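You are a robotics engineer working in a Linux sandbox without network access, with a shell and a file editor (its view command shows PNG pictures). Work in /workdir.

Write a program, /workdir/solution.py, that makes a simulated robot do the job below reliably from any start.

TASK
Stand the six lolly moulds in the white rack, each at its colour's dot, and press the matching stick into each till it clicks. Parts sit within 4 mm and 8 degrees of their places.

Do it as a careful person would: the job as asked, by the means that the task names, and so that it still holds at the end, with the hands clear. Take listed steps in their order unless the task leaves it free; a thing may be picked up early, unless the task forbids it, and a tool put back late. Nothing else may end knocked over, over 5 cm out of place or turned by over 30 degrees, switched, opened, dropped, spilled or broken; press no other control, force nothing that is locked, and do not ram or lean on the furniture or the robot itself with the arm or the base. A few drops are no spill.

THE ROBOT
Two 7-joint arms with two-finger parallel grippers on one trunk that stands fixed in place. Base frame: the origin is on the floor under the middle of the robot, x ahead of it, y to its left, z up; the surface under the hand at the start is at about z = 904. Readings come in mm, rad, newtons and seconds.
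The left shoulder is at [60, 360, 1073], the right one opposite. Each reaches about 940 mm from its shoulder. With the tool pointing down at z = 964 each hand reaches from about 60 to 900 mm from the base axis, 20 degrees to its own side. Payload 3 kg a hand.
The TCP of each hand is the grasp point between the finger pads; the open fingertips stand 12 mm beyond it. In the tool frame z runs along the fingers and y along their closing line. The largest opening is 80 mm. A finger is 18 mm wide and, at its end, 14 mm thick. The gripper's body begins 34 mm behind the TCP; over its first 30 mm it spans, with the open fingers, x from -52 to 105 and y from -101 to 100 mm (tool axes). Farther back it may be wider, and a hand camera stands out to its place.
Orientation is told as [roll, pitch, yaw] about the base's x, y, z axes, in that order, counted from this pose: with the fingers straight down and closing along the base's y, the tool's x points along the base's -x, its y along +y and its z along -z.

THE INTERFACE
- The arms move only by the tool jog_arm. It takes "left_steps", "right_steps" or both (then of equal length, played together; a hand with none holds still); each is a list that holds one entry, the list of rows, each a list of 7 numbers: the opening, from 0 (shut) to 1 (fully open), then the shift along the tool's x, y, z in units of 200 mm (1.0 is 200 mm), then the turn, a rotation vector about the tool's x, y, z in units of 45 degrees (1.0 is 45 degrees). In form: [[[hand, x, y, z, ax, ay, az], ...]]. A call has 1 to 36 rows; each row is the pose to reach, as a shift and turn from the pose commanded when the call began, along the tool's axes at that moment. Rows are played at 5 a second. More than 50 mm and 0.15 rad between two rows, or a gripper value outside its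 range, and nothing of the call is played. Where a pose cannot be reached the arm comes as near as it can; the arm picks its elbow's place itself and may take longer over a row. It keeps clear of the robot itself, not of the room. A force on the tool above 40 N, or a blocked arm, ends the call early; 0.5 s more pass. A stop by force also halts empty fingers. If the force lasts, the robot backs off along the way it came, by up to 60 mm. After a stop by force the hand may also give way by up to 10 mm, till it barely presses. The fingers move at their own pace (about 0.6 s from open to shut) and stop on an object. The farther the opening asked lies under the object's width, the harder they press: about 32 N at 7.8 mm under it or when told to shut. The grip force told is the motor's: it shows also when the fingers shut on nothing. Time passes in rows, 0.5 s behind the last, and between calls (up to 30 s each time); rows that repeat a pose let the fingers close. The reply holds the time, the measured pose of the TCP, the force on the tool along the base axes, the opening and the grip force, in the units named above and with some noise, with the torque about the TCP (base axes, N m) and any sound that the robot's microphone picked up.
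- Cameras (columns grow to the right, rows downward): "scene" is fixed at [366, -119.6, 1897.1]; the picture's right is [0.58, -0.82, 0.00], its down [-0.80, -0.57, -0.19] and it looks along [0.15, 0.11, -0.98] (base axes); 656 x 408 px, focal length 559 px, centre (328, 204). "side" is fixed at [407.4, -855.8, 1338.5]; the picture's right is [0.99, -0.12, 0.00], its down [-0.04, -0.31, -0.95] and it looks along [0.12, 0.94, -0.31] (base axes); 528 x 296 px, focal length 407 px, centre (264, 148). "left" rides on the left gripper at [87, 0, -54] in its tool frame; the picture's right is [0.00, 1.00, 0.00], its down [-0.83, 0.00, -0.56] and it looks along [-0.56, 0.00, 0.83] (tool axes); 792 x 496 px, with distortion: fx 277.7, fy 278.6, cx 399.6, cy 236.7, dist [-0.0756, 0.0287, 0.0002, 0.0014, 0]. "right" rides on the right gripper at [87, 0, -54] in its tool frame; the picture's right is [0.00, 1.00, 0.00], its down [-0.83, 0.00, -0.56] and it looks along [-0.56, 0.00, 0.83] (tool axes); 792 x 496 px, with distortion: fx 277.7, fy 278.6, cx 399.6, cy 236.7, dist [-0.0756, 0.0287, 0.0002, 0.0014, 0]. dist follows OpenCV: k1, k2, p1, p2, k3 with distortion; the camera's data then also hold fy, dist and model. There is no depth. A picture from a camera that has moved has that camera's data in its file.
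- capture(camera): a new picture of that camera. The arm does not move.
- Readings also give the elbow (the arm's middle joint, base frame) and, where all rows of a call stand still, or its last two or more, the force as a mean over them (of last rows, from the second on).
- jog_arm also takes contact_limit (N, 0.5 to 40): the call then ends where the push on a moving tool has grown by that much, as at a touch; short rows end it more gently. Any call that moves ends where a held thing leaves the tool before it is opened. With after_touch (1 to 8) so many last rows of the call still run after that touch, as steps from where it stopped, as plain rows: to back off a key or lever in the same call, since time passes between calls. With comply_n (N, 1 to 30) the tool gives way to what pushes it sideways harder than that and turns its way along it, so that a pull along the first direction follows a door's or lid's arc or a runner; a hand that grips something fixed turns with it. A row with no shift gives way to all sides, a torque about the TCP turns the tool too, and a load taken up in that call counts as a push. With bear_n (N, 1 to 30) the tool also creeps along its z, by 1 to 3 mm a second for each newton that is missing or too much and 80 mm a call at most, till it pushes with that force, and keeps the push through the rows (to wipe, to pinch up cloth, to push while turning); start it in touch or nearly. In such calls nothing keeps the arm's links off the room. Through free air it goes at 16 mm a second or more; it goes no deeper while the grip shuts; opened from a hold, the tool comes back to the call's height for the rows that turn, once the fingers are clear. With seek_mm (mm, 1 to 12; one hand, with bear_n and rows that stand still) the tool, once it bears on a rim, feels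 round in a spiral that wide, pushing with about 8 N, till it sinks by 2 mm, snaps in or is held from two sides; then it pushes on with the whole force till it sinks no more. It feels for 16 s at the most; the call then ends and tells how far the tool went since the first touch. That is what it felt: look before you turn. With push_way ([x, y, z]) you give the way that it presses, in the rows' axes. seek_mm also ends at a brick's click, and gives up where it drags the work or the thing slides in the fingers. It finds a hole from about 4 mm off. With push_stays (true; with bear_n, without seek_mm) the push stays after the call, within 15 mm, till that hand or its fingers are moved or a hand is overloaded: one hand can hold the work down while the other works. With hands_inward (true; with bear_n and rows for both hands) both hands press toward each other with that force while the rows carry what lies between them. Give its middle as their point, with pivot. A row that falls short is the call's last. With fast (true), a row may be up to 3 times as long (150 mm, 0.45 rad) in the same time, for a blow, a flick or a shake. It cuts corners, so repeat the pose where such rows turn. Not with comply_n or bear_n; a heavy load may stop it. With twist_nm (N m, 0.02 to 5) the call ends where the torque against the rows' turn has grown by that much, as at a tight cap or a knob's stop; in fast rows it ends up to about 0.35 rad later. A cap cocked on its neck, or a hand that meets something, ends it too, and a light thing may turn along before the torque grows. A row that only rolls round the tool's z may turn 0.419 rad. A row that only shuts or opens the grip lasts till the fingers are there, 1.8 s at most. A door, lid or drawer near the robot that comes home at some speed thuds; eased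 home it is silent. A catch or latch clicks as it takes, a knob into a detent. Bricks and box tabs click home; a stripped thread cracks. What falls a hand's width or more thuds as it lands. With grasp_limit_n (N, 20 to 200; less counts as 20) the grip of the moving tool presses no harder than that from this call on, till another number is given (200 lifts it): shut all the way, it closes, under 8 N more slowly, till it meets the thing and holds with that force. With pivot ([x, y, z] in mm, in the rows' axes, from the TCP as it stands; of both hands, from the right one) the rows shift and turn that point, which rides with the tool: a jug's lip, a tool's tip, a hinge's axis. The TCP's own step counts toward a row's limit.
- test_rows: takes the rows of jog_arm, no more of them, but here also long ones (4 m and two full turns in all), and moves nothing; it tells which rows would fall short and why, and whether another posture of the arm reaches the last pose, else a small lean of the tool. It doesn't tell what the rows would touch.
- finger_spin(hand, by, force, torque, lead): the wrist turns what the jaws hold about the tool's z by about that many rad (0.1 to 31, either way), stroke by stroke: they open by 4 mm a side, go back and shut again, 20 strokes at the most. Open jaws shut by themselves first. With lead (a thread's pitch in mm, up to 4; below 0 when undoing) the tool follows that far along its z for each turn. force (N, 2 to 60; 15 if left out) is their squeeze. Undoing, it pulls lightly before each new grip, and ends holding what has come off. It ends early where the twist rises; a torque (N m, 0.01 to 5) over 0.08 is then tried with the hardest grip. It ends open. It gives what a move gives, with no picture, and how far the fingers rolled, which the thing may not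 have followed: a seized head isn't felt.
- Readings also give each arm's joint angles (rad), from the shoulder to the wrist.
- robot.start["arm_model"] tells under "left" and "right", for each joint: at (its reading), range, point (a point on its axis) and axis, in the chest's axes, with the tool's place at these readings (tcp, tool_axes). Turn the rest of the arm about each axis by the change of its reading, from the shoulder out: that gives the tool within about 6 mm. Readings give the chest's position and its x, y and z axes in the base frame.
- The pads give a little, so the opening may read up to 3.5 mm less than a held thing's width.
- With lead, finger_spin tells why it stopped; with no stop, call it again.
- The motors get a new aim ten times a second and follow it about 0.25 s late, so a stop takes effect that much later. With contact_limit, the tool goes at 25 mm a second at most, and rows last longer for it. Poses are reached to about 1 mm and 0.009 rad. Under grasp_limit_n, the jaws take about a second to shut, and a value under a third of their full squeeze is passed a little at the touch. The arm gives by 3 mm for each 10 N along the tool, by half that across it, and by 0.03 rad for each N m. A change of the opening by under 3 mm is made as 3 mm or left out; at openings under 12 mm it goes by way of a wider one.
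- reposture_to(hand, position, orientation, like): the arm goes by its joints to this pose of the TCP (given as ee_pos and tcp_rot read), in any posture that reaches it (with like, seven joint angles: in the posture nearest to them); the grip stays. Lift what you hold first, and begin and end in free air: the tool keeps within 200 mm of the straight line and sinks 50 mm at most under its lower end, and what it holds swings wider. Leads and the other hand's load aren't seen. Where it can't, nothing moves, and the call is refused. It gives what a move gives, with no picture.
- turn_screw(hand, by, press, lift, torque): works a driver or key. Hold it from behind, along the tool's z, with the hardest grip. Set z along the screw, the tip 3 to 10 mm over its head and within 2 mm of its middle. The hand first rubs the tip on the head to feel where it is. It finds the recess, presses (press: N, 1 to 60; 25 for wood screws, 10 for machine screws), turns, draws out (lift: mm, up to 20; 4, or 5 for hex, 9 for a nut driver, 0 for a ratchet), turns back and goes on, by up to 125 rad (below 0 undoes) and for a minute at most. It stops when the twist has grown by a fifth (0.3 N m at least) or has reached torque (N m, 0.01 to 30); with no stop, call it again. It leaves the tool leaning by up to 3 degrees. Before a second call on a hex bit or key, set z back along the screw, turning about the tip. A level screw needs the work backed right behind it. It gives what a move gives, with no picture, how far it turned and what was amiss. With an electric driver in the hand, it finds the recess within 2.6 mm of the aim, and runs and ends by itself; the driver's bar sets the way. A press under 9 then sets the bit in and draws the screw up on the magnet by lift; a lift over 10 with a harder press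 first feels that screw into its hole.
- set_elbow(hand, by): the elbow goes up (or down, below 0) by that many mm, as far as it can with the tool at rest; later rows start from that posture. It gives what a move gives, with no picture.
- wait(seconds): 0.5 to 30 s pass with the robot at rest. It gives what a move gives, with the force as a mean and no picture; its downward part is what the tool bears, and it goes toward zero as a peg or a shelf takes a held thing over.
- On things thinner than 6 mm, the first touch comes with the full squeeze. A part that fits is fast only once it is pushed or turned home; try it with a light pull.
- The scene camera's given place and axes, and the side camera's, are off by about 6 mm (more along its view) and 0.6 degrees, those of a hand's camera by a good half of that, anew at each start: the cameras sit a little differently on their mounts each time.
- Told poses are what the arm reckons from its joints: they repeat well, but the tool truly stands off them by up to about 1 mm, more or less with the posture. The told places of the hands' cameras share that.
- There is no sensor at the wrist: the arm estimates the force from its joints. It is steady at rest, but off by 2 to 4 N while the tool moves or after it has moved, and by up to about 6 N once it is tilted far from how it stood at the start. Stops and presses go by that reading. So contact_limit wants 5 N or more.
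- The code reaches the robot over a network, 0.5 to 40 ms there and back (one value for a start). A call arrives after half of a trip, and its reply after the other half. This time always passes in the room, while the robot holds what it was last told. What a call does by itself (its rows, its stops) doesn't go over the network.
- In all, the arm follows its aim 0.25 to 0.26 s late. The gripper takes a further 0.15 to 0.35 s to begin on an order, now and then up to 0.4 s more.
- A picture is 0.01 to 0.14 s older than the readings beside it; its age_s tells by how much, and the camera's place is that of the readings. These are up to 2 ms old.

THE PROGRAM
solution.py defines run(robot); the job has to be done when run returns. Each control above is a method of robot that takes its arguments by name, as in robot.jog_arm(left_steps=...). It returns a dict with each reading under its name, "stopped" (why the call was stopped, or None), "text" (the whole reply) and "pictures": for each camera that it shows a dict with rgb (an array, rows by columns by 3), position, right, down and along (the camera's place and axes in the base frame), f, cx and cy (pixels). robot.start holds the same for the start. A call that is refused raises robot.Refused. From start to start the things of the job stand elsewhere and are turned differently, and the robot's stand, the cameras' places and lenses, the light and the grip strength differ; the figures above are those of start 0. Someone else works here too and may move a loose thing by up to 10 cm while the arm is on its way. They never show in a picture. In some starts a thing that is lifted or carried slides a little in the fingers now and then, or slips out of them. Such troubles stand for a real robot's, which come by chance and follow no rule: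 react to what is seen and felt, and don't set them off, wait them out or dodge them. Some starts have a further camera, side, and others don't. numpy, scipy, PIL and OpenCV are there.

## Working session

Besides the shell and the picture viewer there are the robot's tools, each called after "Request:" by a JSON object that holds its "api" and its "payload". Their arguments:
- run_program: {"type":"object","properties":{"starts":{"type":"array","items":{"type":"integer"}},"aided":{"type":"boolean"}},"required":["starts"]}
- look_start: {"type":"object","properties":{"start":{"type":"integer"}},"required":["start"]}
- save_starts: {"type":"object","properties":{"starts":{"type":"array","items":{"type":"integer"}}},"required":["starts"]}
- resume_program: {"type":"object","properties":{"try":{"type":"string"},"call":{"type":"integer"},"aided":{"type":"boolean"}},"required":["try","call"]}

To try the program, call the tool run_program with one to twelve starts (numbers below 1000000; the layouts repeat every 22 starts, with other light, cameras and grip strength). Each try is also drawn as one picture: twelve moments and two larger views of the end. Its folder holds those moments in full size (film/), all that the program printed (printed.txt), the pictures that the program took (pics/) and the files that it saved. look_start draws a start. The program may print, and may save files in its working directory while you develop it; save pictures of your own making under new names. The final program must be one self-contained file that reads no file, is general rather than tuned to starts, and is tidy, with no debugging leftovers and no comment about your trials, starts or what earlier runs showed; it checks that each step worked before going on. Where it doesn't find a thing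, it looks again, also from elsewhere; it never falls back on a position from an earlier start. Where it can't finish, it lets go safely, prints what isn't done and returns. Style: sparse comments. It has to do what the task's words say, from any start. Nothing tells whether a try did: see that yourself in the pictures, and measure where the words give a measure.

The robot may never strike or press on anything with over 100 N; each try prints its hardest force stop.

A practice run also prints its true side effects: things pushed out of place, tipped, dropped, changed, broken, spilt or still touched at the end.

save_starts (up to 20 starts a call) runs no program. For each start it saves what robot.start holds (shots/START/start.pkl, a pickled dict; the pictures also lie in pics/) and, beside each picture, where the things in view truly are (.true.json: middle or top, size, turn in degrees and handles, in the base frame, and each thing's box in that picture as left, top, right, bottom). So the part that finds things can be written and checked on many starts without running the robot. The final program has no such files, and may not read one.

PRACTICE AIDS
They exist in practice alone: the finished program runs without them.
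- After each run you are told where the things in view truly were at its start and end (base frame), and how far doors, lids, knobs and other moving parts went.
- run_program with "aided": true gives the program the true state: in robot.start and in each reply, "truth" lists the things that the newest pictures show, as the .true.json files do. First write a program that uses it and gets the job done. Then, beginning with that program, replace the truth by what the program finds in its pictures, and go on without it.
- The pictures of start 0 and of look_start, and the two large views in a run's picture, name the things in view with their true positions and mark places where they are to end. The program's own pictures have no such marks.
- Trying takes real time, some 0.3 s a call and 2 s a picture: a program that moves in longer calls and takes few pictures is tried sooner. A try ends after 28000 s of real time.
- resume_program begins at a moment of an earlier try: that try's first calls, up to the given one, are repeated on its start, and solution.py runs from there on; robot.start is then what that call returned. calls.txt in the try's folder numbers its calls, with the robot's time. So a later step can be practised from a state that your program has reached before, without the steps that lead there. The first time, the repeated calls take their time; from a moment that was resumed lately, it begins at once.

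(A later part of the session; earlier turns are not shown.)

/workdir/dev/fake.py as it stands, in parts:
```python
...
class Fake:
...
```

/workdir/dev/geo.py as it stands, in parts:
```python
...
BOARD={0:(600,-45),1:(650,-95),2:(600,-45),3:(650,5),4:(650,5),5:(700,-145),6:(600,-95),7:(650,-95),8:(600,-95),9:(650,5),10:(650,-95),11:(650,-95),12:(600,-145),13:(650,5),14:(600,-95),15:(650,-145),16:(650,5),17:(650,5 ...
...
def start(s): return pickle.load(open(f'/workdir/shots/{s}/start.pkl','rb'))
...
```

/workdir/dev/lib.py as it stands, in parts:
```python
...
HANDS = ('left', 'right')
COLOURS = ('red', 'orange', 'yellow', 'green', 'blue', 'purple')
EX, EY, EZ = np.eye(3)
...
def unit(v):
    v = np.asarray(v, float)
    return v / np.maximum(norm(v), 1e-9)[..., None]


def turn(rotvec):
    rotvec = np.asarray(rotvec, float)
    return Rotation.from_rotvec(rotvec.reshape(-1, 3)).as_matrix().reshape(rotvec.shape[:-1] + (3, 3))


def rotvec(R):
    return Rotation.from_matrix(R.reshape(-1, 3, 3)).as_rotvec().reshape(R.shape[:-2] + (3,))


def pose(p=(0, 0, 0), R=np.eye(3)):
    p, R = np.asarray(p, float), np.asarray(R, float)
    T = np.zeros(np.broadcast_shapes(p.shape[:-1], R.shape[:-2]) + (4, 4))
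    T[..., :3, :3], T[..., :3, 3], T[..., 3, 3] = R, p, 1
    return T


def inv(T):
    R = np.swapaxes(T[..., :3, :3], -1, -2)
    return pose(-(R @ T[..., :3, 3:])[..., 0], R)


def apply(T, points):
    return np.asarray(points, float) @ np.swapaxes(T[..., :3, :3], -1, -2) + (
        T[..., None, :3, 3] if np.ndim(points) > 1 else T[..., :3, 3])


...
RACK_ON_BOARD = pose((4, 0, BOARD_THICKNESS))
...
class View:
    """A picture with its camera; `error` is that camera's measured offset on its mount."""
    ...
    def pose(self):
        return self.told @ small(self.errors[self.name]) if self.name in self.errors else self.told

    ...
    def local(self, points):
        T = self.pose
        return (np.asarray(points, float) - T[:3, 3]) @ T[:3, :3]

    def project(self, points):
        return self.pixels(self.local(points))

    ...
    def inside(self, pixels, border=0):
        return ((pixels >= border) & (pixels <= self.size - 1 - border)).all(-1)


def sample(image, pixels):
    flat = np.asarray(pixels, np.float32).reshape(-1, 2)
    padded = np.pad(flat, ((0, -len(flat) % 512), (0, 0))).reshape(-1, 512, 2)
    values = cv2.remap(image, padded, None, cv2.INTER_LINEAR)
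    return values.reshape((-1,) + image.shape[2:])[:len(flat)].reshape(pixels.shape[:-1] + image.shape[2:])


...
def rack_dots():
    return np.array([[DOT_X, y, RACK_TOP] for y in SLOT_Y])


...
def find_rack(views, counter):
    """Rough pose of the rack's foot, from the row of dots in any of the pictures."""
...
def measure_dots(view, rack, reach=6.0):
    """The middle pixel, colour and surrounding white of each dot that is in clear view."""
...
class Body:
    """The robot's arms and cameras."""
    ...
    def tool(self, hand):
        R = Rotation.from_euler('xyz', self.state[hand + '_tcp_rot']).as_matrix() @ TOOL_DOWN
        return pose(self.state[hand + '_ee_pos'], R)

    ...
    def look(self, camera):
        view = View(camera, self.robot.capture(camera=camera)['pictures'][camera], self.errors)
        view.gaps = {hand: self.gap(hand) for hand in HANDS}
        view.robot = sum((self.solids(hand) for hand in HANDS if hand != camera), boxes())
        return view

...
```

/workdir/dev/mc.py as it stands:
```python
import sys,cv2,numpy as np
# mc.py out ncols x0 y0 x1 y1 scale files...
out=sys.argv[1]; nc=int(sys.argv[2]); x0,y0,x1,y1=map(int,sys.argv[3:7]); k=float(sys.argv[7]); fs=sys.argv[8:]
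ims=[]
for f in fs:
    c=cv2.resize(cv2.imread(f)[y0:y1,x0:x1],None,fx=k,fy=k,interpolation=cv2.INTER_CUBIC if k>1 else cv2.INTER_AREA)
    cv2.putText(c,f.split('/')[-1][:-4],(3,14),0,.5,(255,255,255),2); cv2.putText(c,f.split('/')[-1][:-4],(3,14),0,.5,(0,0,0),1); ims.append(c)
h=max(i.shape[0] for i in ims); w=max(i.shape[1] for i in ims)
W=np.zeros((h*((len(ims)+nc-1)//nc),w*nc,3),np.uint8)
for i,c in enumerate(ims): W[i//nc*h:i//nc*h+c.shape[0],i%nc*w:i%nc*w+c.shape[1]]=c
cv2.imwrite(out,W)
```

Request:
{"api": "run_program", "payload": {"starts": [14,15,16,17,18,19,20,21], "aided": true}}

```text
start 14: the program ran to its end; ended at 27 s after 19 calls; force stops 0; side effects: none; picture: runs/010_start14/film.png
truly, at the start (base frame, mm): red lolly mould middle [713.0, -122.0, 954.0], turned -90.0 degrees; orange lolly mould middle [713.0, -230.0, 954.0], turned -90.0 degrees; yellow lolly mould middle [713.0, 40.0, 954.0], turned -90.0 degrees; green lolly mould middle [669.0, -197.0, 954.0], turned -77.0 degrees; blue lolly mould middle [713.0, -68.0, 954.0], turned -90.0 degrees; purple lolly mould middle [713.0, -14.0, 954.0], turned -90.0 degrees; red lolly stick middle [484.0, -176.0, 965.0], turned -90.0 degrees; orange lolly stick middle [484.0, 40.0, 965.0], turned -90.0 degrees; yellow lolly stick middle [491.0, -292.0, 951.0], turned 97.0 degrees; green lolly stick middle [527.0, -20.0, 929.0], turned -175.0 degrees; blue lolly stick middle [484.0, -122.0, 965.0], turned -90.0 degrees; purple lolly stick middle [484.0, -68.0, 965.0], turned -90.0 degrees; kettle lid middle [621.0, 505.0, 1119.0], turned to -0.0 degrees (shut 0.0, open 82.0); kettle switch middle [523.0, 453.0, 942.0], turned to 0.0 degrees (shut 0.0, open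 14.0); kettle middle [620.0, 477.0, 1018.0], turned -90.0 degrees; kitchen scale tare button middle [469.0, -476.0, 923.0], slid to -0.0 (shut 0.0, open 2.0)
truly, at the end (base frame, mm): red lolly mould middle [713.0, -122.0, 954.0], turned -90.0 degrees; orange lolly mould middle [713.0, -230.0, 954.0], turned -90.0 degrees; yellow lolly mould middle [713.0, 40.0, 954.0], turned -90.0 degrees; green lolly mould middle [669.0, -197.0, 954.0], turned -77.0 degrees; blue lolly mould middle [713.0, -68.0, 954.0], turned -90.0 degrees; purple lolly mould middle [713.0, -14.0, 954.0], turned -90.0 degrees; red lolly stick middle [484.0, -176.0, 965.0], turned -90.0 degrees; orange lolly stick middle [484.0, 40.0, 965.0], turned -90.0 degrees; yellow lolly stick middle [491.0, -292.0, 951.0], turned 97.0 degrees; green lolly stick middle [527.0, -20.0, 929.0], turned -175.0 degrees; blue lolly stick middle [484.0, -122.0, 965.0], turned -90.0 degrees; purple lolly stick middle [484.0, -68.0, 965.0], turned -90.0 degrees; teapot lid middle [856.0, -259.0, 1033.0], turned -80.0 degrees; lolly rack middle [604.0, -95.0, 940.0], turned -90.0 degrees; teapot middle [855.0, -255.0, 963.0], turned -80.0 degrees; drying board middle [600.0, -95.0, 936.0], turned -90.0 degrees
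truly, parts that move: kettle lid turns from 0 (shut) to 82 (open) degrees: -0 at the start, -0 to -0 on the way, -0 at the end; kettle switch turns from 0 (shut) to 14 (open) degrees: 0 at the start, 0 to 0 on the way, 0 at the end; kitchen scale tare button slides from 0 (shut) to 2 (open) mm: -0 at the start, -0 to -0 on the way, -0 at the end; toaster lever slides from 0 (shut) to 76 (open) mm: -0 at the start, -0 to -0 on the way, -0 at the end; dial turns from 0 (shut) to 355 (open) degrees: 0 at the start, 0 to 0 on the way, 0 at the end; toaster browning dial turns from 0 (shut) to 250 (open) degrees: 100 at the start, 100 to 100 on the way, 100 at the end; toaster cancel button slides from 0 (shut) to 2 (open) mm: -0 at the start, -0 to -0 on the way, -0 at the end
27.3 60 00:59:43

start 15: the program ran to its end; ended at 29 s after 19 calls; force stops 0; side effects: none; picture: runs/010_start15/film.png
truly, at the start (base frame, mm): red lolly mould middle [763.0, -172.0, 954.0], turned -90.0 degrees; orange lolly mould middle [763.0, -280.0, 954.0], turned -90.0 degrees; yellow lolly mould middle [801.0, 54.0, 944.0], turned 85.0 degrees; green lolly mould middle [763.0, -226.0, 954.0], turned -90.0 degrees; blue lolly mould middle [763.0, -118.0, 954.0], turned -90.0 degrees; purple lolly mould middle [763.0, -64.0, 954.0], turned -90.0 degrees; red lolly stick middle [534.0, -226.0, 965.0], turned -90.0 degrees; orange lolly stick middle [582.0, -34.0, 929.0], turned 166.0 degrees; yellow lolly stick middle [540.0, -362.0, 924.0], turned 178.0 degrees; green lolly stick middle [534.0, -64.0, 965.0], turned -90.0 degrees; blue lolly stick middle [534.0, -172.0, 965.0], turned -90.0 degrees; purple lolly stick middle [534.0, -118.0, 965.0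], turned -90.0 degrees; toaster lever middle [661.0, 180.0, 1030.0], slid to -0.0 (shut 0.0, open 76.0); kitchen scale tare button middle [519.0, -526.0, 923.0], slid to -0.0 (shut 0.0, open 2.0); toaster middle [692.0, 180.0, 999.0], turned -90.0 degrees; kitchen scale middle [610.0, -480.0, 913.0], turned -96.0 degrees
truly, at the end (base frame, mm): red lolly mould middle [763.0, -172.0, 954.0], turned -90.0 degrees; orange lolly mould middle [763.0, -280.0, 954.0], turned -90.0 degrees; yellow lolly mould middle [801.0, 54.0, 944.0], turned 85.0 degrees; green lolly mould middle [763.0, -226.0, 954.0], turned -90.0 degrees; blue lolly mould middle [763.0, -118.0, 954.0], turned -90.0 degrees; purple lolly mould middle [763.0, -64.0, 954.0], turned -90.0 degrees; red lolly stick middle [534.0, -226.0, 965.0], turned -90.0 degrees; orange lolly stick middle [582.0, -34.0, 929.0], turned 166.0 degrees; yellow lolly stick middle [540.0, -362.0, 924.0], turned 178.0 degrees; green lolly stick middle [534.0, -64.0, 965.0], turned -90.0 degrees; blue lolly stick middle [534.0, -172.0, 965.0], turned -90.0 degrees; purple lolly stick middle [534.0, -118.0, 965.0], turned -90.0 degrees; teapot lid middle [906.0, -309.0, 1033.0], turned -80.0 degrees; lolly rack middle [654.0, -145.0, 940.0], turned -90.0 degrees; teapot middle [905.0, -305.0, 963.0], turned -80.0 degrees; drying board middle [650.0, -145.0, 936.0], turned -90.0 degrees
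truly, parts that move: toaster lever slides from 0 (shut) to 76 (open) mm: -0 at the start, -0 to -0 on the way, -0 at the end; kitchen scale tare button slides from 0 (shut) to 2 (open) mm: -0 at the start, -0 to -0 on the way, -0 at the end; toaster browning dial turns from 0 (shut) to 250 (open) degrees: 100 at the start, 100 to 100 on the way, 100 at the end; toaster cancel button slides from 0 (shut) to 2 (open) mm: -0 at the start, -0 to -0 on the way, -0 at the end; kettle lid turns from 0 (shut) to 82 (open) degrees: -0 at the start, -0 to -0 on the way, -0 at the end; kettle switch turns from 0 (shut) to 14 (open) degrees: 0 at the start, 0 to 0 on the way, 0 at the end
28.9 62 00:59:43

start 16: the program ran to its end; ended at 28 s after 19 calls; force stops 0; side effects: none; picture: runs/010_start16/film.png
truly, at the start (base frame, mm): red lolly mould middle [763.0, -22.0, 954.0], turned -90.0 degrees; orange lolly mould middle [763.0, -130.0, 954.0], turned -90.0 degrees; yellow lolly mould middle [759.0, 213.0, 947.0], turned 90.0 degrees; green lolly mould middle [763.0, -76.0, 954.0], turned -90.0 degrees; blue lolly mould middle [763.0, 32.0, 954.0], turned -90.0 degrees; purple lolly mould middle [859.0, 91.0, 914.0], turned -87.0 degrees; red lolly stick middle [573.0, -74.0, 929.0], turned 13.0 degrees; orange lolly stick middle [423.0, 228.0, 919.0], turned 59.0 degrees; yellow lolly stick middle [577.0, -206.0, 923.0], turned -163.0 degrees; green lolly stick middle [534.0, 86.0, 965.0], turned -90.0 degrees; blue lolly stick middle [581.0, 7.0, 929.0], turned 13.0 degrees; purple lolly stick middle [534.0, 32.0, 965.0], turned -90.0 degrees; toaster lever middle [661.0, 330.0, 1030.0], slid to -0.0 (shut 0.0, open 76.0); toaster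 browning dial middle [552.0, 300.0, 942.0], turned to 100.0 degrees (shut 0.0, open 250.0); kitchen scale tare button middle [519.0, -376.0, 923.0], slid to -0.0 (shut 0.0, open 2.0); toaster middle [692.0, 330.0, 999.0], turned -90.0 degrees
truly, at the end (base frame, mm): red lolly mould middle [763.0, -22.0, 954.0], turned -90.0 degrees; orange lolly mould middle [763.0, -130.0, 954.0], turned -90.0 degrees; yellow lolly mould middle [759.0, 213.0, 947.0], turned 90.0 degrees; green lolly mould middle [763.0, -76.0, 954.0], turned -90.0 degrees; blue lolly mould middle [763.0, 32.0, 954.0], turned -90.0 degrees; purple lolly mould middle [859.0, 91.0, 914.0], turned -87.0 degrees; red lolly stick middle [573.0, -74.0, 929.0], turned 13.0 degrees; orange lolly stick middle [423.0, 228.0, 919.0], turned 59.0 degrees; yellow lolly stick middle [577.0, -206.0, 923.0], turned -163.0 degrees; green lolly stick middle [534.0, 86.0, 965.0], turned -90.0 degrees; blue lolly stick middle [581.0, 7.0, 929.0], turned 13.0 degrees; purple lolly stick middle [534.0, 32.0, 965.0], turned -90.0 degrees; teapot lid middle [906.0, -159.0, 1033.0], turned -80.0 degrees; lolly rack middle [654.0, 5.0, 940.0], turned -90.0 degrees; teapot middle [905.0, -155.0, 963.0], turned -80.0 degrees; drying board middle [650.0, 5.0, 936.0], turned -90.0 degrees
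truly, parts that move: toaster lever slides from 0 (shut) to 76 (open) mm: -0 at the start, -0 to -0 on the way, -0 at the end; toaster browning dial turns from 0 (shut) to 250 (open) degrees: 100 at the start, 100 to 100 on the way, 100 at the end; kitchen scale tare button slides from 0 (shut) to 2 (open) mm: -0 at the start, -0 to -0 on the way, -0 at the end; toaster cancel button slides from 0 (shut) to 2 (open) mm: -0 at the start, -0 to -0 on the way, -0 at the end; dial turns from 0 (shut) to 355 (open) degrees: 0 at the start, 0 to 0 on the way, 0 at the end
27.6 63 00:59:04

start 17: the program ran to its end; ended at 28 s after 19 calls; force stops 0; side effects: none; picture: runs/010_start17/film.png
truly, at the start (base frame, mm): red lolly mould middle [763.0, -22.0, 954.0], turned -90.0 degrees; orange lolly mould middle [771.0, -207.0, 944.0], turned 148.0 degrees; yellow lolly mould middle [833.0, 178.0, 914.0], turned 98.0 degrees; green lolly mould middle [763.0, -76.0, 954.0], turned -90.0 degrees; blue lolly mould middle [763.0, 32.0, 954.0], turned -90.0 degrees; purple lolly mould middle [719.0, 47.0, 954.0], turned -92.0 degrees; red lolly stick middle [534.0, -76.0, 965.0], turned -90.0 degrees; orange lolly stick middle [627.0, 221.0, 919.0], turned 71.0 degrees; yellow lolly stick middle [494.0, -177.0, 951.0], turned -106.0 degrees; green lolly stick middle [379.0, 212.0, 919.0], turned 85.0 degrees; blue lolly stick middle [534.0, -22.0, 965.0], turned -90.0 degrees; purple lolly stick middle [534.0, 32.0, 965.0], turned -90.0 degrees; toaster lever middle [661.0, 330.0, 1030.0], slid to -0.0 (shut 0.0, open 76.0); toaster browning dial middle [552.0, 300.0, 942.0], turned to 100.0 degrees (shut 0.0, open 250.0); toaster middle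 [692.0, 330.0, 999.0], turned -90.0 degrees; toaster cancel button middle [555.0, 360.0, 942.0], slid to -0.0 (shut 0.0, open 2.0)
truly, at the end (base frame, mm): red lolly mould middle [763.0, -22.0, 954.0], turned -90.0 degrees; orange lolly mould middle [771.0, -207.0, 944.0], turned 148.0 degrees; yellow lolly mould middle [833.0, 178.0, 914.0], turned 98.0 degrees; green lolly mould middle [763.0, -76.0, 954.0], turned -90.0 degrees; blue lolly mould middle [763.0, 32.0, 954.0], turned -90.0 degrees; purple lolly mould middle [719.0, 47.0, 954.0], turned -92.0 degrees; red lolly stick middle [534.0, -76.0, 965.0], turned -90.0 degrees; orange lolly stick middle [627.0, 221.0, 919.0], turned 71.0 degrees; yellow lolly stick middle [494.0, -177.0, 951.0], turned -106.0 degrees; green lolly stick middle [379.0, 212.0, 919.0], turned 85.0 degrees; blue lolly stick middle [534.0, -22.0, 965.0], turned -90.0 degrees; purple lolly stick middle [534.0, 32.0, 965.0], turned -90.0 degrees; teapot lid middle [906.0, -159.0, 1033.0], turned -80.0 degrees; lolly rack middle [654.0, 5.0, 940.0], turned -90.0 degrees; teapot middle [905.0, -155.0, 963.0], turned -80.0 degrees; drying board middle [650.0, 5.0, 936.0], turned -90.0 degrees
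truly, parts that move: toaster lever slides from 0 (shut) to 76 (open) mm: -0 at the start, -0 to -0 on the way, -0 at the end; toaster browning dial turns from 0 (shut) to 250 (open) degrees: 100 at the start, 100 to 100 on the way, 100 at the end; toaster cancel button slides from 0 (shut) to 2 (open) mm: -0 at the start, -0 to -0 on the way, -0 at the end; dial turns from 0 (shut) to 355 (open) degrees: 0 at the start, 0 to 0 on the way, 0 at the end; kitchen scale tare button slides from 0 (shut) to 2 (open) mm: -0 at the start, -0 to -0 on the way, -0 at the end
27.6 63 00:59:01

start 18: the program ran to its end; ended at 28 s after 19 calls; force stops 0; side effects: none; picture: runs/010_start18/film.png
truly, at the start (base frame, mm): red lolly mould middle [763.0, -122.0, 954.0], turned -90.0 degrees; orange lolly mould middle [673.0, -293.0, 944.0], turned -179.0 degrees; yellow lolly mould middle [763.0, 40.0, 954.0], turned -90.0 degrees; green lolly mould middle [763.0, -176.0, 954.0], turned -90.0 degrees; blue lolly mould middle [763.0, -68.0, 954.0], turned -90.0 degrees; purple lolly mould middle [763.0, -14.0, 954.0], turned -90.0 degrees; red lolly stick middle [580.0, -174.0, 929.0], turned -162.0 degrees; orange lolly stick middle [521.0, 101.0, 951.0], turned -141.0 degrees; yellow lolly stick middle [534.0, -230.0, 965.0], turned -90.0 degrees; green lolly stick middle [534.0, -14.0, 965.0], turned -90.0 degrees; blue lolly stick middle [534.0, -122.0, 965.0], turned -90.0 degrees; purple lolly stick middle [534.0, -68.0, 965.0], turned -90.0 degrees; toaster lever middle [661.0, 230.0, 1030.0], slid to -0.0 (shut 0.0, open 76.0); toaster middle [692.0, 230.0, 999.0], turned -90.0 degrees; toaster browning dial middle [552.0, 200.0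, 942.0], turned to 100.0 degrees (shut 0.0, open 250.0); kettle lid middle [671.0, 505.0, 1119.0], turned to -0.0 degrees (shut 0.0, open 82.0)
truly, at the end (base frame, mm): red lolly mould middle [763.0, -122.0, 954.0], turned -90.0 degrees; orange lolly mould middle [673.0, -293.0, 944.0], turned -179.0 degrees; yellow lolly mould middle [763.0, 40.0, 954.0], turned -90.0 degrees; green lolly mould middle [763.0, -176.0, 954.0], turned -90.0 degrees; blue lolly mould middle [763.0, -68.0, 954.0], turned -90.0 degrees; purple lolly mould middle [763.0, -14.0, 954.0], turned -90.0 degrees; red lolly stick middle [580.0, -174.0, 929.0], turned -162.0 degrees; orange lolly stick middle [521.0, 101.0, 951.0], turned -141.0 degrees; yellow lolly stick middle [534.0, -230.0, 965.0], turned -90.0 degrees; green lolly stick middle [534.0, -14.0, 965.0], turned -90.0 degrees; blue lolly stick middle [534.0, -122.0, 965.0], turned -90.0 degrees; purple lolly stick middle [534.0, -68.0, 965.0], turned -90.0 degrees; teapot lid middle [906.0, -259.0, 1033.0], turned -80.0 degrees; teapot middle [905.0, -255.0, 963.0], turned -80.0 degrees; lolly rack middle [654.0, -95.0, 940.0], turned -90.0 degrees; drying board middle [650.0, -95.0, 936.0], turned -90.0 degrees
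truly, parts that move: toaster lever slides from 0 (shut) to 76 (open) mm: -0 at the start, -0 to -0 on the way, -0 at the end; toaster browning dial turns from 0 (shut) to 250 (open) degrees: 100 at the start, 100 to 100 on the way, 100 at the end; kettle lid turns from 0 (shut) to 82 (open) degrees: -0 at the start, -0 to -0 on the way, -0 at the end; kitchen scale tare button slides from 0 (shut) to 2 (open) mm: -0 at the start, -0 to -0 on the way, -0 at the end; kettle switch turns from 0 (shut) to 14 (open) degrees: 0 at the start, 0 to 0 on the way, 0 at the end
27.6 58 00:59:35

start 19: the program ran to its end; ended at 28 s after 19 calls; force stops 0; side effects: none; picture: runs/010_start19/film.png
truly, at the start (base frame, mm): red lolly mould middle [773.0, -106.0, 954.0], turned 77.0 degrees; orange lolly mould middle [816.0, -340.0, 914.0], turned -159.0 degrees; yellow lolly mould middle [821.0, 118.0, 943.0], turned -7.0 degrees; green lolly mould middle [813.0, -176.0, 954.0], turned -90.0 degrees; blue lolly mould middle [813.0, -68.0, 954.0], turned -90.0 degrees; purple lolly mould middle [813.0, -14.0, 954.0], turned -90.0 degrees; red lolly stick middle [584.0, -176.0, 965.0], turned -90.0 degrees; orange lolly stick middle [595.0, 103.0, 951.0], turned -52.0 degrees; yellow lolly stick middle [610.0, -302.0, 924.0], turned -90.0 degrees; green lolly stick middle [629.0, 7.0, 929.0], turned 173.0 degrees; blue lolly stick middle [584.0, -122.0, 965.0], turned -90.0 degrees; purple lolly stick middle [584.0, -68.0, 965.0], turned -90.0 degrees; kitchen scale tare button middle [569.0, -476.0, 923.0], slid to -0.0 (shut 0.0, open 2.0); kitchen scale middle [660.0, -430.0, 913.0], turned -96.0 degrees; mug middle [605.0, -600.0, 951.0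], turned -110.0 degrees; toaster lever middle [711.0, 230.0, 1030.0], slid to -0.0 (shut 0.0, open 76.0)
truly, at the end (base frame, mm): red lolly mould middle [773.0, -106.0, 954.0], turned 77.0 degrees; orange lolly mould middle [816.0, -340.0, 914.0], turned -159.0 degrees; yellow lolly mould middle [821.0, 118.0, 943.0], turned -7.0 degrees; green lolly mould middle [813.0, -176.0, 954.0], turned -90.0 degrees; blue lolly mould middle [813.0, -68.0, 954.0], turned -90.0 degrees; purple lolly mould middle [813.0, -14.0, 954.0], turned -90.0 degrees; red lolly stick middle [584.0, -176.0, 965.0], turned -90.0 degrees; orange lolly stick middle [595.0, 103.0, 951.0], turned -52.0 degrees; yellow lolly stick middle [610.0, -302.0, 924.0], turned -90.0 degrees; green lolly stick middle [629.0, 7.0, 929.0], turned 173.0 degrees; blue lolly stick middle [584.0, -122.0, 965.0], turned -90.0 degrees; purple lolly stick middle [584.0, -68.0, 965.0], turned -90.0 degrees; teapot lid middle [956.0, -259.0, 1033.0], turned -80.0 degrees; lolly rack middle [704.0, -95.0, 940.0], turned -90.0 degrees; teapot middle [955.0, -255.0, 963.0], turned -80.0 degrees; drying board middle [700.0, -95.0, 936.0], turned -90.0 degrees
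truly, parts that move: kitchen scale tare button slides from 0 (shut) to 2 (open) mm: -0 at the start, -0 to -0 on the way, -0 at the end; toaster lever slides from 0 (shut) to 76 (open) mm: -0 at the start, -0 to -0 on the way, -0 at the end; toaster browning dial turns from 0 (shut) to 250 (open) degrees: 100 at the start, 100 to 100 on the way, 100 at the end; toaster cancel button slides from 0 (shut) to 2 (open) mm: -0 at the start, -0 to -0 on the way, -0 at the end; kettle switch turns from 0 (shut) to 14 (open) degrees: 0 at the start, 0 to 0 on the way, 0 at the end; kettle lid turns from 0 (shut) to 82 (open) degrees: -0 at the start, -0 to -0 on the way, -0 at the end
28.1 62 00:59:01

start 20: the program ran to its end; ended at 28 s after 19 calls; force stops 0; side effects: none; picture: runs/010_start20/film.png
truly, at the start (base frame, mm): red lolly mould middle [763.0, -72.0, 954.0], turned -90.0 degrees; orange lolly mould middle [774.0, -290.0, 914.0], turned 169.0 degrees; yellow lolly mould middle [763.0, 90.0, 954.0], turned -90.0 degrees; green lolly mould middle [729.0, -160.0, 954.0], turned -83.0 degrees; blue lolly mould middle [763.0, -18.0, 954.0], turned -90.0 degrees; purple lolly mould middle [763.0, 36.0, 954.0], turned -90.0 degrees; red lolly stick middle [534.0, -126.0, 965.0], turned -90.0 degrees; orange lolly stick middle [500.0, 95.0, 951.0], turned 87.0 degrees; yellow lolly stick middle [460.0, -346.0, 927.0], turned 70.0 degrees; green lolly stick middle [534.0, 36.0, 965.0], turned -90.0 degrees; blue lolly stick middle [339.0, -16.0, 919.0], turned 48.0 degrees; purple lolly stick middle [586.0, -44.0, 929.0], turned -12.0 degrees; toaster lever middle [661.0, 280.0, 1030.0], slid to -0.0 (shut 0.0, open 76.0);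 kitchen scale tare button middle [519.0, -426.0, 923.0], slid to -0.0 (shut 0.0, open 2.0); kitchen scale middle [610.0, -380.0, 913.0], turned -96.0 degrees; toaster browning dial middle [552.0, 250.0, 942.0], turned to 100.0 degrees (shut 0.0, open 250.0)
truly, at the end (base frame, mm): red lolly mould middle [763.0, -72.0, 954.0], turned -90.0 degrees; orange lolly mould middle [774.0, -290.0, 914.0], turned 169.0 degrees; yellow lolly mould middle [763.0, 90.0, 954.0], turned -90.0 degrees; green lolly mould middle [729.0, -160.0, 954.0], turned -83.0 degrees; blue lolly mould middle [763.0, -18.0, 954.0], turned -90.0 degrees; purple lolly mould middle [763.0, 36.0, 954.0], turned -90.0 degrees; red lolly stick middle [534.0, -126.0, 965.0], turned -90.0 degrees; orange lolly stick middle [500.0, 95.0, 951.0], turned 87.0 degrees; yellow lolly stick middle [460.0, -346.0, 927.0], turned 70.0 degrees; green lolly stick middle [534.0, 36.0, 965.0], turned -90.0 degrees; blue lolly stick middle [339.0, -16.0, 919.0], turned 48.0 degrees; purple lolly stick middle [586.0, -44.0, 929.0], turned -12.0 degrees; teapot lid middle [906.0, -209.0, 1033.0], turned -80.0 degrees; lolly rack middle [654.0, -45.0, 940.0], turned -90.0 degrees; teapot middle [905.0, -205.0, 963.0], turned -80.0 degrees; drying board middle [650.0, -45.0, 936.0], turned -90.0 degrees
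truly, parts that move: toaster lever slides from 0 (shut) to 76 (open) mm: -0 at the start, -0 to -0 on the way, -0 at the end; kitchen scale tare button slides from 0 (shut) to 2 (open) mm: -0 at the start, -0 to -0 on the way, -0 at the end; toaster browning dial turns from 0 (shut) to 250 (open) degrees: 100 at the start, 100 to 100 on the way, 100 at the end; toaster cancel button slides from 0 (shut) to 2 (open) mm: -0 at the start, -0 to -0 on the way, -0 at the end; dial turns from 0 (shut) to 355 (open) degrees: 0 at the start, 0 to 0 on the way, 0 at the end; kettle switch turns from 0 (shut) to 14 (open) degrees: 0 at the start, 0 to 0 on the way, 0 at the end
27.8 58 00:59:37

start 21: the program ran to its end; ended at 29 s after 19 calls; force stops 0; side effects: none; picture: runs/010_start21/film.png
truly, at the start (base frame, mm): red lolly mould middle [713.0, -72.0, 954.0], turned -90.0 degrees; orange lolly mould middle [699.0, -291.0, 914.0], turned -175.0 degrees; yellow lolly mould middle [754.0, 51.0, 944.0], turned -108.0 degrees; green lolly mould middle [713.0, -126.0, 954.0], turned -90.0 degrees; blue lolly mould middle [713.0, -18.0, 954.0], turned -90.0 degrees; purple lolly mould middle [713.0, 36.0, 954.0], turned -90.0 degrees; red lolly stick middle [484.0, -126.0, 965.0], turned -90.0 degrees; orange lolly stick middle [379.0, 260.0, 927.0], turned -42.0 degrees; yellow lolly stick middle [272.0, -220.0, 927.0], turned -156.0 degrees; green lolly stick middle [484.0, 36.0, 965.0], turned -90.0 degrees; blue lolly stick middle [484.0, -72.0, 965.0], turned -90.0 degrees; purple lolly stick middle [484.0, -18.0, 965.0], turned -90.0 degrees; toaster lever middle [611.0, 280.0, 1030.0], slid to -0.0 (shut 0.0, open 76.0); toaster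 browning dial middle [502.0, 250.0, 942.0], turned to 100.0 degrees (shut 0.0, open 250.0); measuring jug middle [745.0, -420.0, 976.0], turned 90.0 degrees; kitchen scale middle [560.0, -380.0, 913.0], turned -96.0 degrees
truly, at the end (base frame, mm): red lolly mould middle [713.0, -72.0, 954.0], turned -90.0 degrees; orange lolly mould middle [699.0, -291.0, 914.0], turned -175.0 degrees; yellow lolly mould middle [754.0, 51.0, 944.0], turned -108.0 degrees; green lolly mould middle [713.0, -126.0, 954.0], turned -90.0 degrees; blue lolly mould middle [713.0, -18.0, 954.0], turned -90.0 degrees; purple lolly mould middle [713.0, 36.0, 954.0], turned -90.0 degrees; red lolly stick middle [484.0, -126.0, 965.0], turned -90.0 degrees; orange lolly stick middle [379.0, 260.0, 927.0], turned -42.0 degrees; yellow lolly stick middle [272.0, -220.0, 927.0], turned -156.0 degrees; green lolly stick middle [484.0, 36.0, 965.0], turned -90.0 degrees; blue lolly stick middle [484.0, -72.0, 965.0], turned -90.0 degrees; purple lolly stick middle [484.0, -18.0, 965.0], turned -90.0 degrees; teapot lid middle [856.0, -209.0, 1033.0], turned -80.0 degrees; lolly rack middle [604.0, -45.0, 940.0], turned -90.0 degrees; teapot middle [855.0, -205.0, 963.0], turned -80.0 degrees; drying board middle [600.0, -45.0, 936.0], turned -90.0 degrees
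truly, parts that move: toaster lever slides from 0 (shut) to 76 (open) mm: -0 at the start, -0 to -0 on the way, -0 at the end; toaster browning dial turns from 0 (shut) to 250 (open) degrees: 100 at the start, 100 to 100 on the way, 100 at the end; kitchen scale tare button slides from 0 (shut) to 2 (open) mm: -0 at the start, -0 to -0 on the way, -0 at the end; dial turns from 0 (shut) to 355 (open) degrees: 0 at the start, 0 to 0 on the way, 0 at the end; kettle lid turns from 0 (shut) to 82 (open) degrees: -0 at the start, -0 to -0 on the way, -0 at the end; kettle switch turns from 0 (shut) to 14 (open) degrees: 0 at the start, 0 to 0 on the way, 0 at the end
28.6 66 00:59:07
```

```bash
cd /workdir; cat > dev/data.py <<'E'
import sys,glob,json,pickle,time; sys.path.insert(0,'/workdir/dev')
from lib import *
from geo import BOARD,start,tile
import fake
LAY=[s for s in range(22) if s!=13]
def truth(s):
    T={}
    for f in sorted(glob.glob(f'/workdir/shots/{s}/pics/*.true.json')):
        d=json.load(open(f)); d=d if isinstance(d,list) else d.get('things',d)
        for t in d:
            w=t['name'].split()
            if w[0] in COLOURS: T[(w[-1],w[0])]=t
    return T
def load(s):
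    f=sorted(glob.glob(f'/workdir/runs/0[01][089]_start{s}/shots.pkl'))[-1]
    b=Body(fake.Fake(s)); views=[]
    for c,st,p in pickle.load(open(f,'rb')):
        b.state=st; b.robot.capture=lambda camera:{'pictures':{c:p}}
        v=b.look(c); v.state=st; v.read=b.tool(c) if c in HANDS else None; views.append(v)
    return b,views
def kitchen(s): return pose((*BOARD[s%22],904))
def wire(im,view,S,col,k=1,o=(0,0)):
    for T,h,r in zip(S.T,S.half,S.radius):
        c=np.array(list(itertools.product((-1,1),repeat=3)))*h
        P=apply(T,(c[:,None]+unit(np.random.default_rng(0).normal(size=(200,3)))*r).reshape(-1,3))
        if (view.local(P)[:,2]<10).any(): continue
        cv2.polylines(im,[cv2.convexHull(np.round((view.project(P)-o+.5)*k-.5).astype(np.int32))],True,col,1)
E
cat > /tmp/t1.py <<'E'
import sys; sys.path.insert(0,'/workdir/dev')
from data import *
np.set_printoptions(linewidth=200,suppress=True,precision=2)
for s in (0,5,9):
    b,V=load(s)
    for v in V:
        if v.read is not None:
            D=inv(v.read)@v.tool; print(v.name,D[:3,3],rotvec(D[:3,:3])*1000,end=' ')
        print(list(measure_dots(v,kitchen(s)@RACK_ON_BOARD,8)))
E
python3 /tmp/t1.py
```

```text
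left [ 0.34 -0.36  0.22] [2.09 0.53 1.1 ] [2, 3, 4, 5]
left [0.25 0.19 0.09] [-1.72  1.    0.36] []
left [-0.06  0.28 -0.33] [-2.34 -0.6   2.18] [2, 3, 4, 5]
left [0.26 0.15 0.06] [-1.5   0.07  0.06] [3, 4, 5]
[2]
right [ 0.31 -0.52  0.37] [-2.23 -0.19  0.33] [0, 2]
right [-0.28 -0.41 -0.08] [ 0.23 -0.26  1.87] [0, 1, 2]
right [ 0.28 -0.56  0.28] [-3.12  0.21  1.85] []
right [0.1  0.25 0.18] [-1.74 -1.67  0.47] [0, 2, 3, 4, 5]
left [ 0.05 -0.14  0.06] [ 2.05 -0.81 -1.64] [1, 2, 3, 4, 5]
left [ 0.15  0.46 -0.04] [-0.01  0.21 -0.4 ] [1, 2, 3, 4, 5]
left [-0.12  0.06  0.02] [-0.91  0.21 -1.25] [3, 4, 5]
left [0.1  0.43 0.11] [-0.76  1.04 -0.36] [1, 3, 4, 5]
[5]
right [ 0.55 -0.53  0.15] [-0.6   2.19  0.36] [0, 1, 2]
right [-0.38 -0.41  0.19] [ 0.82  1.08 -0.34] [0, 1, 2, 3]
right [ 0.32 -0.35 -0.07] [-1.1   0.29 -0.13] []
right [ 0.45  0.43 -0.14] [-2.22 -0.8  -1.24] [0, 1, 2]
left [-0.12 -0.12 -0.3 ] [-2.04 -4.3  -0.62] [2, 3, 4, 5]
left [-0.05 -0.2  -0.32] [ 3.31 -3.26  0.09] []
left [ 0.63  0.29 -0.01] [2.31 0.4  0.04] [2, 3, 4, 5]
left [ 0.25 -0.17 -0.26] [ 2.3  -1.96 -0.98] [3, 4, 5]
[]
right [-0.6 -0.5 -0.2] [ 2.01 -1.83  0.63] [0, 2, 5]
right [-0.63  0.17 -0.54] [-0.37 -4.22 -0.59] [0, 1, 2, 3]
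right [-0.71 -0.5  -0.29] [ 2.86 -2.68 -0.95] []
right [ 0.43 -0.73  0.3 ] [ 1.41  2.3  -1.59] [0, 2, 3, 4]
```

```bash
cd /workdir; cat > /tmp/t1.py <<'E'
import sys; sys.path.insert(0,'/workdir/dev')
from data import *
np.set_printoptions(linewidth=200,suppress=True,precision=2)
def calibrate(views,rack,errors,zs=1.0):
    names=sorted({v.name for v in views})
    x=np.zeros(4+6*len(names)); spread=np.r_[30,30,zs,0.1,np.concatenate([np.repeat([3,.005] if n in HANDS else [7,.01],3) for n in names])]
    def place(x):
        errors.update(zip(names,x[4:].reshape(-1,6)))
        return rack@pose(x[:3],turn(x[3]*EZ))
    for reach in (10,5,3):
        R=place(x); seen=[(v,measure_dots(v,R,reach)) for v in views]
        def res(x):
            R=place(x); D=apply(R,rack_dots())
            return np.concatenate([(v.project(D[list(f)])-[m[0] for m in f.values()]).ravel()/.3 for v,f in seen if f]+[x/spread])
        x=least_squares(res,x,x_scale=spread,loss='soft_l1',f_scale=2).x
    r=res(x)[:-len(x)]*.3
    return place(x),r,seen
out={}; ims=[]
for s in LAY:
    b,V=load(s); st=start(s)
    r0=find_rack([View(n,p,{}) for n,p in st['pictures'].items()],904)
    R,r,seen=calibrate(V,r0,b.errors,30)
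    D=inv(kitchen(s)@RACK_ON_BOARD)@R
    print(s,D[:3,3],round(rotvec(D[:3,:3])[2]*1000,1),'rms %.2f n %d'%(r.std(),len(r)/2),[len(f) for v,f in seen],b.errors['left']*[1,1,1,1e3,1e3,1e3],b.errors['right']*[1,1,1,1e3,1e3,1e3])
    out[s]=(R,dict(b.errors))
pickle.dump(out,open('/tmp/cal.pkl','wb'))
E
python3 /tmp/t1.py
```

```text
0 [-0.83 -0.43 -1.5 ] -0.2 rms 0.46 n 14 [3, 0, 4, 0, 0, 2, 3, 0, 2] [ 4.1  -2.66  6.04  2.11 -1.5  -5.25] [-0.57 -2.14 -3.43  1.86 -2.44  8.65]
1 [-0.1  -0.41  2.6 ] -2.9 rms 0.12 n 12 [3, 0, 3, 1, 0, 0, 4, 0, 1] [ 1.52  4.45 -0.11  3.24  4.02 -1.72] [ 0.51 -1.67 -0.32  0.21 -0.95  6.95]
2 [-0.57 -0.46 -2.77] -3.4 rms 0.16 n 9 [1, 0, 4, 0, 0, 0, 3, 0, 1] [-1.02  2.04 -2.57 -2.65 -3.65  0.61] [ 2.52 -1.84  2.29  0.3   1.19  5.42]
3 [-0.53 -0.78  3.83] 1.3 rms 0.11 n 10 [1, 0, 3, 0, 0, 0, 4, 0, 2] [ 0.71  0.45  0.63 -0.5   2.9  -7.72] [-3.7  -1.47 -1.32 -0.96  1.44 -2.28]
4 [ 0.25  0.09 -0.21] -1.5 rms 0.11 n 13 [1, 0, 4, 0, 0, 2, 4, 0, 2] [-0.26 -3.29 -0.25 -0.38 -2.08  2.39] [ 2.85 -1.8  -9.27 -1.17 -1.36  0.22]
5 [-0.63 -0.39  0.08] -1.5 rms 0.39 n 20 [3, 4, 3, 1, 0, 2, 4, 0, 3] [-1.51 -1.38 -3.61 -2.58  0.7   5.19] [-3.22 -1.68  9.12  2.26  3.63 -1.08]
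6 [-0.11 -0.46 -0.69] 3.9 rms 0.21 n 12 [1, 0, 4, 0, 0, 2, 3, 0, 2] [ 0.19 -0.63 -2.85 -1.46 -3.15 -1.48] [ 0.83  0.59  4.42 -2.41  4.76 -0.74]
7 [ 0.48  0.25 -1.53] -0.1 rms 0.20 n 16 [2, 4, 4, 0, 0, 1, 3, 0, 2] [ 4.03  2.02  2.34  2.23  2.74 -0.89] [-0.5   3.91  0.23 -3.66 -1.91 -0.49]
8 [-0.3   0.17 -0.94] -1.8 rms 0.09 n 11 [2, 0, 4, 1, 0, 0, 3, 0, 1] [-0.56 -0.26 -1.54 -3.43 -1.61  3.79] [ 2.53  3.74  2.37 -0.83 -1.02  3.03]
9 [ 0.14 -0.97  0.02] 6.4 rms 0.14 n 13 [2, 0, 4, 1, 0, 0, 4, 0, 2] [ 0.43 -0.23 -6.81  2.52  6.72 -9.17] [-0.67 -0.96  1.5  -6.51  5.37 -3.59]
10 [-0.09 -0.14  0.93] 4.0 rms 0.29 n 20 [3, 4, 4, 1, 2, 1, 4, 0, 1] [-2.26 -2.2   0.18  6.49  1.46  2.81] [ 0.34  0.35 -4.53 -0.43  0.16  1.54]
11 [ 0.05 -0.06 -1.62] -0.0 rms 0.29 n 20 [1, 4, 4, 0, 1, 3, 4, 0, 3] [-1.13 -1.75  1.89 -3.08 -3.11  1.98] [-1.92  1.85 -4.27  1.24 -3.91  1.43]
12 [0.18 0.48 2.14] 0.6 rms 0.21 n 15 [2, 0, 4, 1, 0, 2, 3, 0, 3] [ 3.92 -0.16 -6.02 -3.56  2.53  3.6 ] [3.83 3.44 5.05 0.88 2.37 2.03]
14 [0.19 0.15 0.49] 4.6 rms 0.60 n 14 [4, 0, 4, 1, 0, 0, 4, 0, 1] [-0.35  6.64 -3.14  5.35  6.57  1.43] [-1.5   4.21  4.33 -2.2  -0.44 -8.44]
15 [-0.26  0.08  1.52] -2.5 rms 0.21 n 23 [3, 5, 4, 1, 0, 3, 4, 0, 3] [ 2.62  0.19  0.51 -0.51 -2.72  1.84] [-1.52  1.03 -4.63 -1.39 -3.11  0.49]
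16 [-0.16 -0.83  1.03] 2.3 rms 0.09 n 14 [2, 0, 4, 2, 0, 0, 4, 0, 2] [-1.4   0.55  7.28  0.74 -1.01 -0.37] [ 0.32  2.35 -3.35 -3.6   2.56  2.42]
17 [ 0.05  0.14 -0.61] -2.9 rms 0.37 n 13 [2, 0, 4, 0, 0, 1, 4, 0, 2] [ 3.98  1.78 -2.19  3.96  2.86  3.1 ] [-0.21 -0.56 -0.92  0.52 -0.13 -4.55]
18 [ 0.3  -0.26 -3.85] 2.2 rms 0.28 n 17 [1, 4, 4, 0, 0, 3, 3, 0, 2] [-0.31 -4.78 -1.26  6.96  4.97  2.58] [-2.75  5.77  2.39  3.85 -1.53  7.45]
19 [ 0.27 -0.5   1.15] 3.2 rms 0.27 n 18 [1, 3, 3, 0, 0, 1, 4, 4, 2] [ 1.21  2.75 -3.32  0.72  0.9   0.98] [ 0.47 -3.11  0.82  0.49  3.8  -2.4 ]
20 [-0.07  0.11 -1.15] -1.5 rms 0.26 n 13 [1, 0, 4, 0, 0, 2, 4, 0, 2] [ 2.56  1.09 -3.28  2.34  3.56  2.05] [-3.7   0.48 -2.03 -3.64 -4.09 -2.08]
21 [0.12 0.29 4.64] -0.8 rms 0.30 n 13 [2, 0, 4, 0, 0, 2, 3, 0, 2] [-2.65  0.34 -1.4   4.07  3.63 -3.05] [ 2.34  3.21  2.98 -1.52  1.77  0.04]
```

```bash
cd /workdir; cat > /tmp/t2.py <<'E'
import sys; sys.path.insert(0,'/workdir/dev')
from data import *
import colorsys
np.set_printoptions(linewidth=200,suppress=True,precision=2)
cal=pickle.load(open('/tmp/cal.pkl','rb'))
def hs(c,w):
    h,s,v=colorsys.rgb_to_hsv(*(c/w)); return '%3d/%2d'%(((h*360+30)%360)-30,s*100)
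for s in (0,5,9,14,21):
    b,V=load(s); R,e=cal[s]; b.errors.update(e); K=kitchen(s)
    for v in V[::2]:
        bars=apply(R,[[-23,y,52] for y in (-108,-54,0,54,108)]); px=v.project(bars); px=px[v.inside(px)]
        if not len(px): continue
        w=np.median(sample(v.rgb,px),0).astype(float)
        fw=np.median(sample(v.rgb,v.project(apply(v.tool,[[9,y,z] for y in (-57,57) for z in (-16,-20,-24)]))),0) if v.name in HANDS else w
        dots=sample(v.rgb,v.project(apply(R,rack_dots()))).astype(float)
        wood=[np.median(sample(v.rgb,v.project(apply(K,[[x,y,z] for y in range(-150,150,20)]))),0) for x,z in ((-200,0),(-60,10),(70,10),(-101,64))]
        print(s,v.name[:2],w,w/w[1],fw/fw[1],*[hs(d+1e-3,w) for d in dots[::-1]],'|',*[hs(d+1e-3,w) for d in wood])
E
python3 /tmp/t2.py; python3 dev/mc.py v/a.png 4 0 0 792 496 0.55 $(for s in 2 6 7 8 9 10 11 12 14 15 16 17 18 19 20 21; do ls runs/0[01][089]_start$s/pics/*right.png | tail -3 | head -1; done)
```

```text
0 le [231. 247. 247.] [0.94 1.   1.  ] [1.01 1.   0.94]   0/64  25/69  49/64 116/42 216/56 274/32 |  92/26  32/51  34/52  28/52
0 le [215. 228. 223.] [0.94 1.   0.98] [0.96 1.   0.98]   1/74  28/83  49/78 116/52 -22/ 5 -22/ 5 | -22/ 5  29/66  34/54 -22/ 5
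0 sc [230. 216. 201.] [1.06 1.   0.93] [1.06 1.   0.93]  -3/ 1  23/ 1 325/ 1 157/ 0 237/ 2 265/ 4 |  32/41  30/52  37/50 -25/ 8
0 ri [205. 188. 171.] [1.09 1.   0.91] [1.09 1.   0.93] 212/16 212/16  49/80 117/54 216/72 269/56 | 212/16  14/66  33/58 212/16
0 ri [201. 187. 171.] [1.07 1.   0.91] [1.1  1.   0.92]   2/72  27/80  49/79 115/52 216/67 270/51 |  32/37  32/56  32/55  31/51
5 le [215. 219. 213.] [0.98 1.   0.97] [1.04 1.   0.93]   0/67  25/73  48/72 119/46 217/60 270/44 |  32/40  33/50  34/53  35/55
5 le [193. 197. 191.] [0.98 1.   0.97] [0.97 1.   0.97]   1/76  27/84  49/79 117/53 279/ 3 279/ 3 | 279/ 3  32/53  32/56 279/ 3
5 sc [210. 208. 200.] [1.01 1.   0.96] [1.01 1.   0.96]   5/ 4  26/ 5  40/ 2  95/ 2 216/ 2 288/ 1 |  33/40  34/53  36/50  67/31
5 ri [207. 206. 195.] [1.   1.   0.95] [1.   1.   0.97] 235/ 5 235/ 5  49/80 117/53 216/71 268/55 | 235/ 5   3/66  34/55 235/ 5
5 ri [216. 215. 205.] [1.   1.   0.95] [1.02 1.   0.96]   1/63  26/77  48/76 118/50 217/67 266/49 |  33/30  33/54  34/55  26/49
9 le [244. 240. 229.] [1.02 1.   0.95] [1.12 1.   0.9 ]   1/65  25/70  48/67 111/41 217/51 276/38 |  31/38  31/53  32/53  11/31
9 le [229. 219. 203.] [1.05 1.   0.93] [1.06 1.   0.94]   2/76  27/83  49/76 115/51 218/11 218/11 | 218/11  32/55  32/57 218/11
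9 sc [231. 214. 197.] [1.08 1.   0.92] [1.08 1.   0.92]  45/ 1 140/ 0  22/ 1 202/ 1 166/ 0 199/ 1 |  35/39  34/54  37/52  38/44
9 ri [220. 206. 186.] [1.07 1.   0.9 ] [1.07 1.   0.92] 217/15 217/15  50/80 116/54 216/71 269/55 | 217/15  21/58  34/53 217/15
9 ri [228. 216. 197.] [1.06 1.   0.91] [1.08 1.   0.92]   2/64  27/77  49/77 115/53 216/67 270/51 |  31/34  33/58  37/58  28/41
14 le [235. 230. 216.] [1.02 1.   0.94] [1.09 1.   0.91]   0/63  26/68  50/63 117/41 217/56 271/39 |  33/38  35/45  35/53  10/ 7
14 le [216. 210. 195.] [1.03 1.   0.93] [1.02 1.   0.94]   1/76  28/84  50/79 116/52 224/ 9 224/ 9 | 224/ 9  46/44  35/57 224/ 9
14 sc [187. 185. 173.] [1.01 1.   0.94] [1.01 1.   0.94]  42/ 0 206/ 0 239/ 0  57/ 0 261/ 1 318/ 1 |  32/43  34/49  36/48  28/50
14 ri [202. 201. 192.] [1.   1.   0.96] [0.98 1.   0.98] 234/ 4 234/ 4  49/80 117/54 216/72 268/55 | 234/ 4  34/46  34/55 234/ 4
14 ri [219. 221. 213.] [0.99 1.   0.96] [1.01 1.   0.96]   2/46  26/72  49/75 117/51 216/70 268/51 |  32/34  36/50  37/54  14/42
21 le [248. 245. 235.] [1.01 1.   0.96] [1.06 1.   0.91]   0/65  25/70  48/66 119/44 216/58 269/39 |  34/38  34/48  35/52  35/62
21 le [227. 226. 212.] [1.   1.   0.94] [1.   1.   0.96]   1/75  27/84  48/78 118/53 236/ 6 236/ 6 | 236/ 6  31/53  34/54 236/ 6
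21 sc [195. 199. 221.] [0.98 1.   1.11] [0.98 1.   1.11]   0/62  24/63  46/56 118/41 219/62 264/46 |  33/40  34/51  34/52  -8/15
21 ri [184. 183. 173.] [1.01 1.   0.95] [0.98 1.   0.97] 234/ 5 234/ 5  48/79 117/53 215/72 269/56 | 234/ 5  34/47  33/54 234/ 5
21 ri [206. 205. 195.] [1.   1.   0.95] [1.03 1.   0.95]   2/71  27/81  48/78 118/51 216/68 267/50 |  26/29  34/53  33/55  33/59
```

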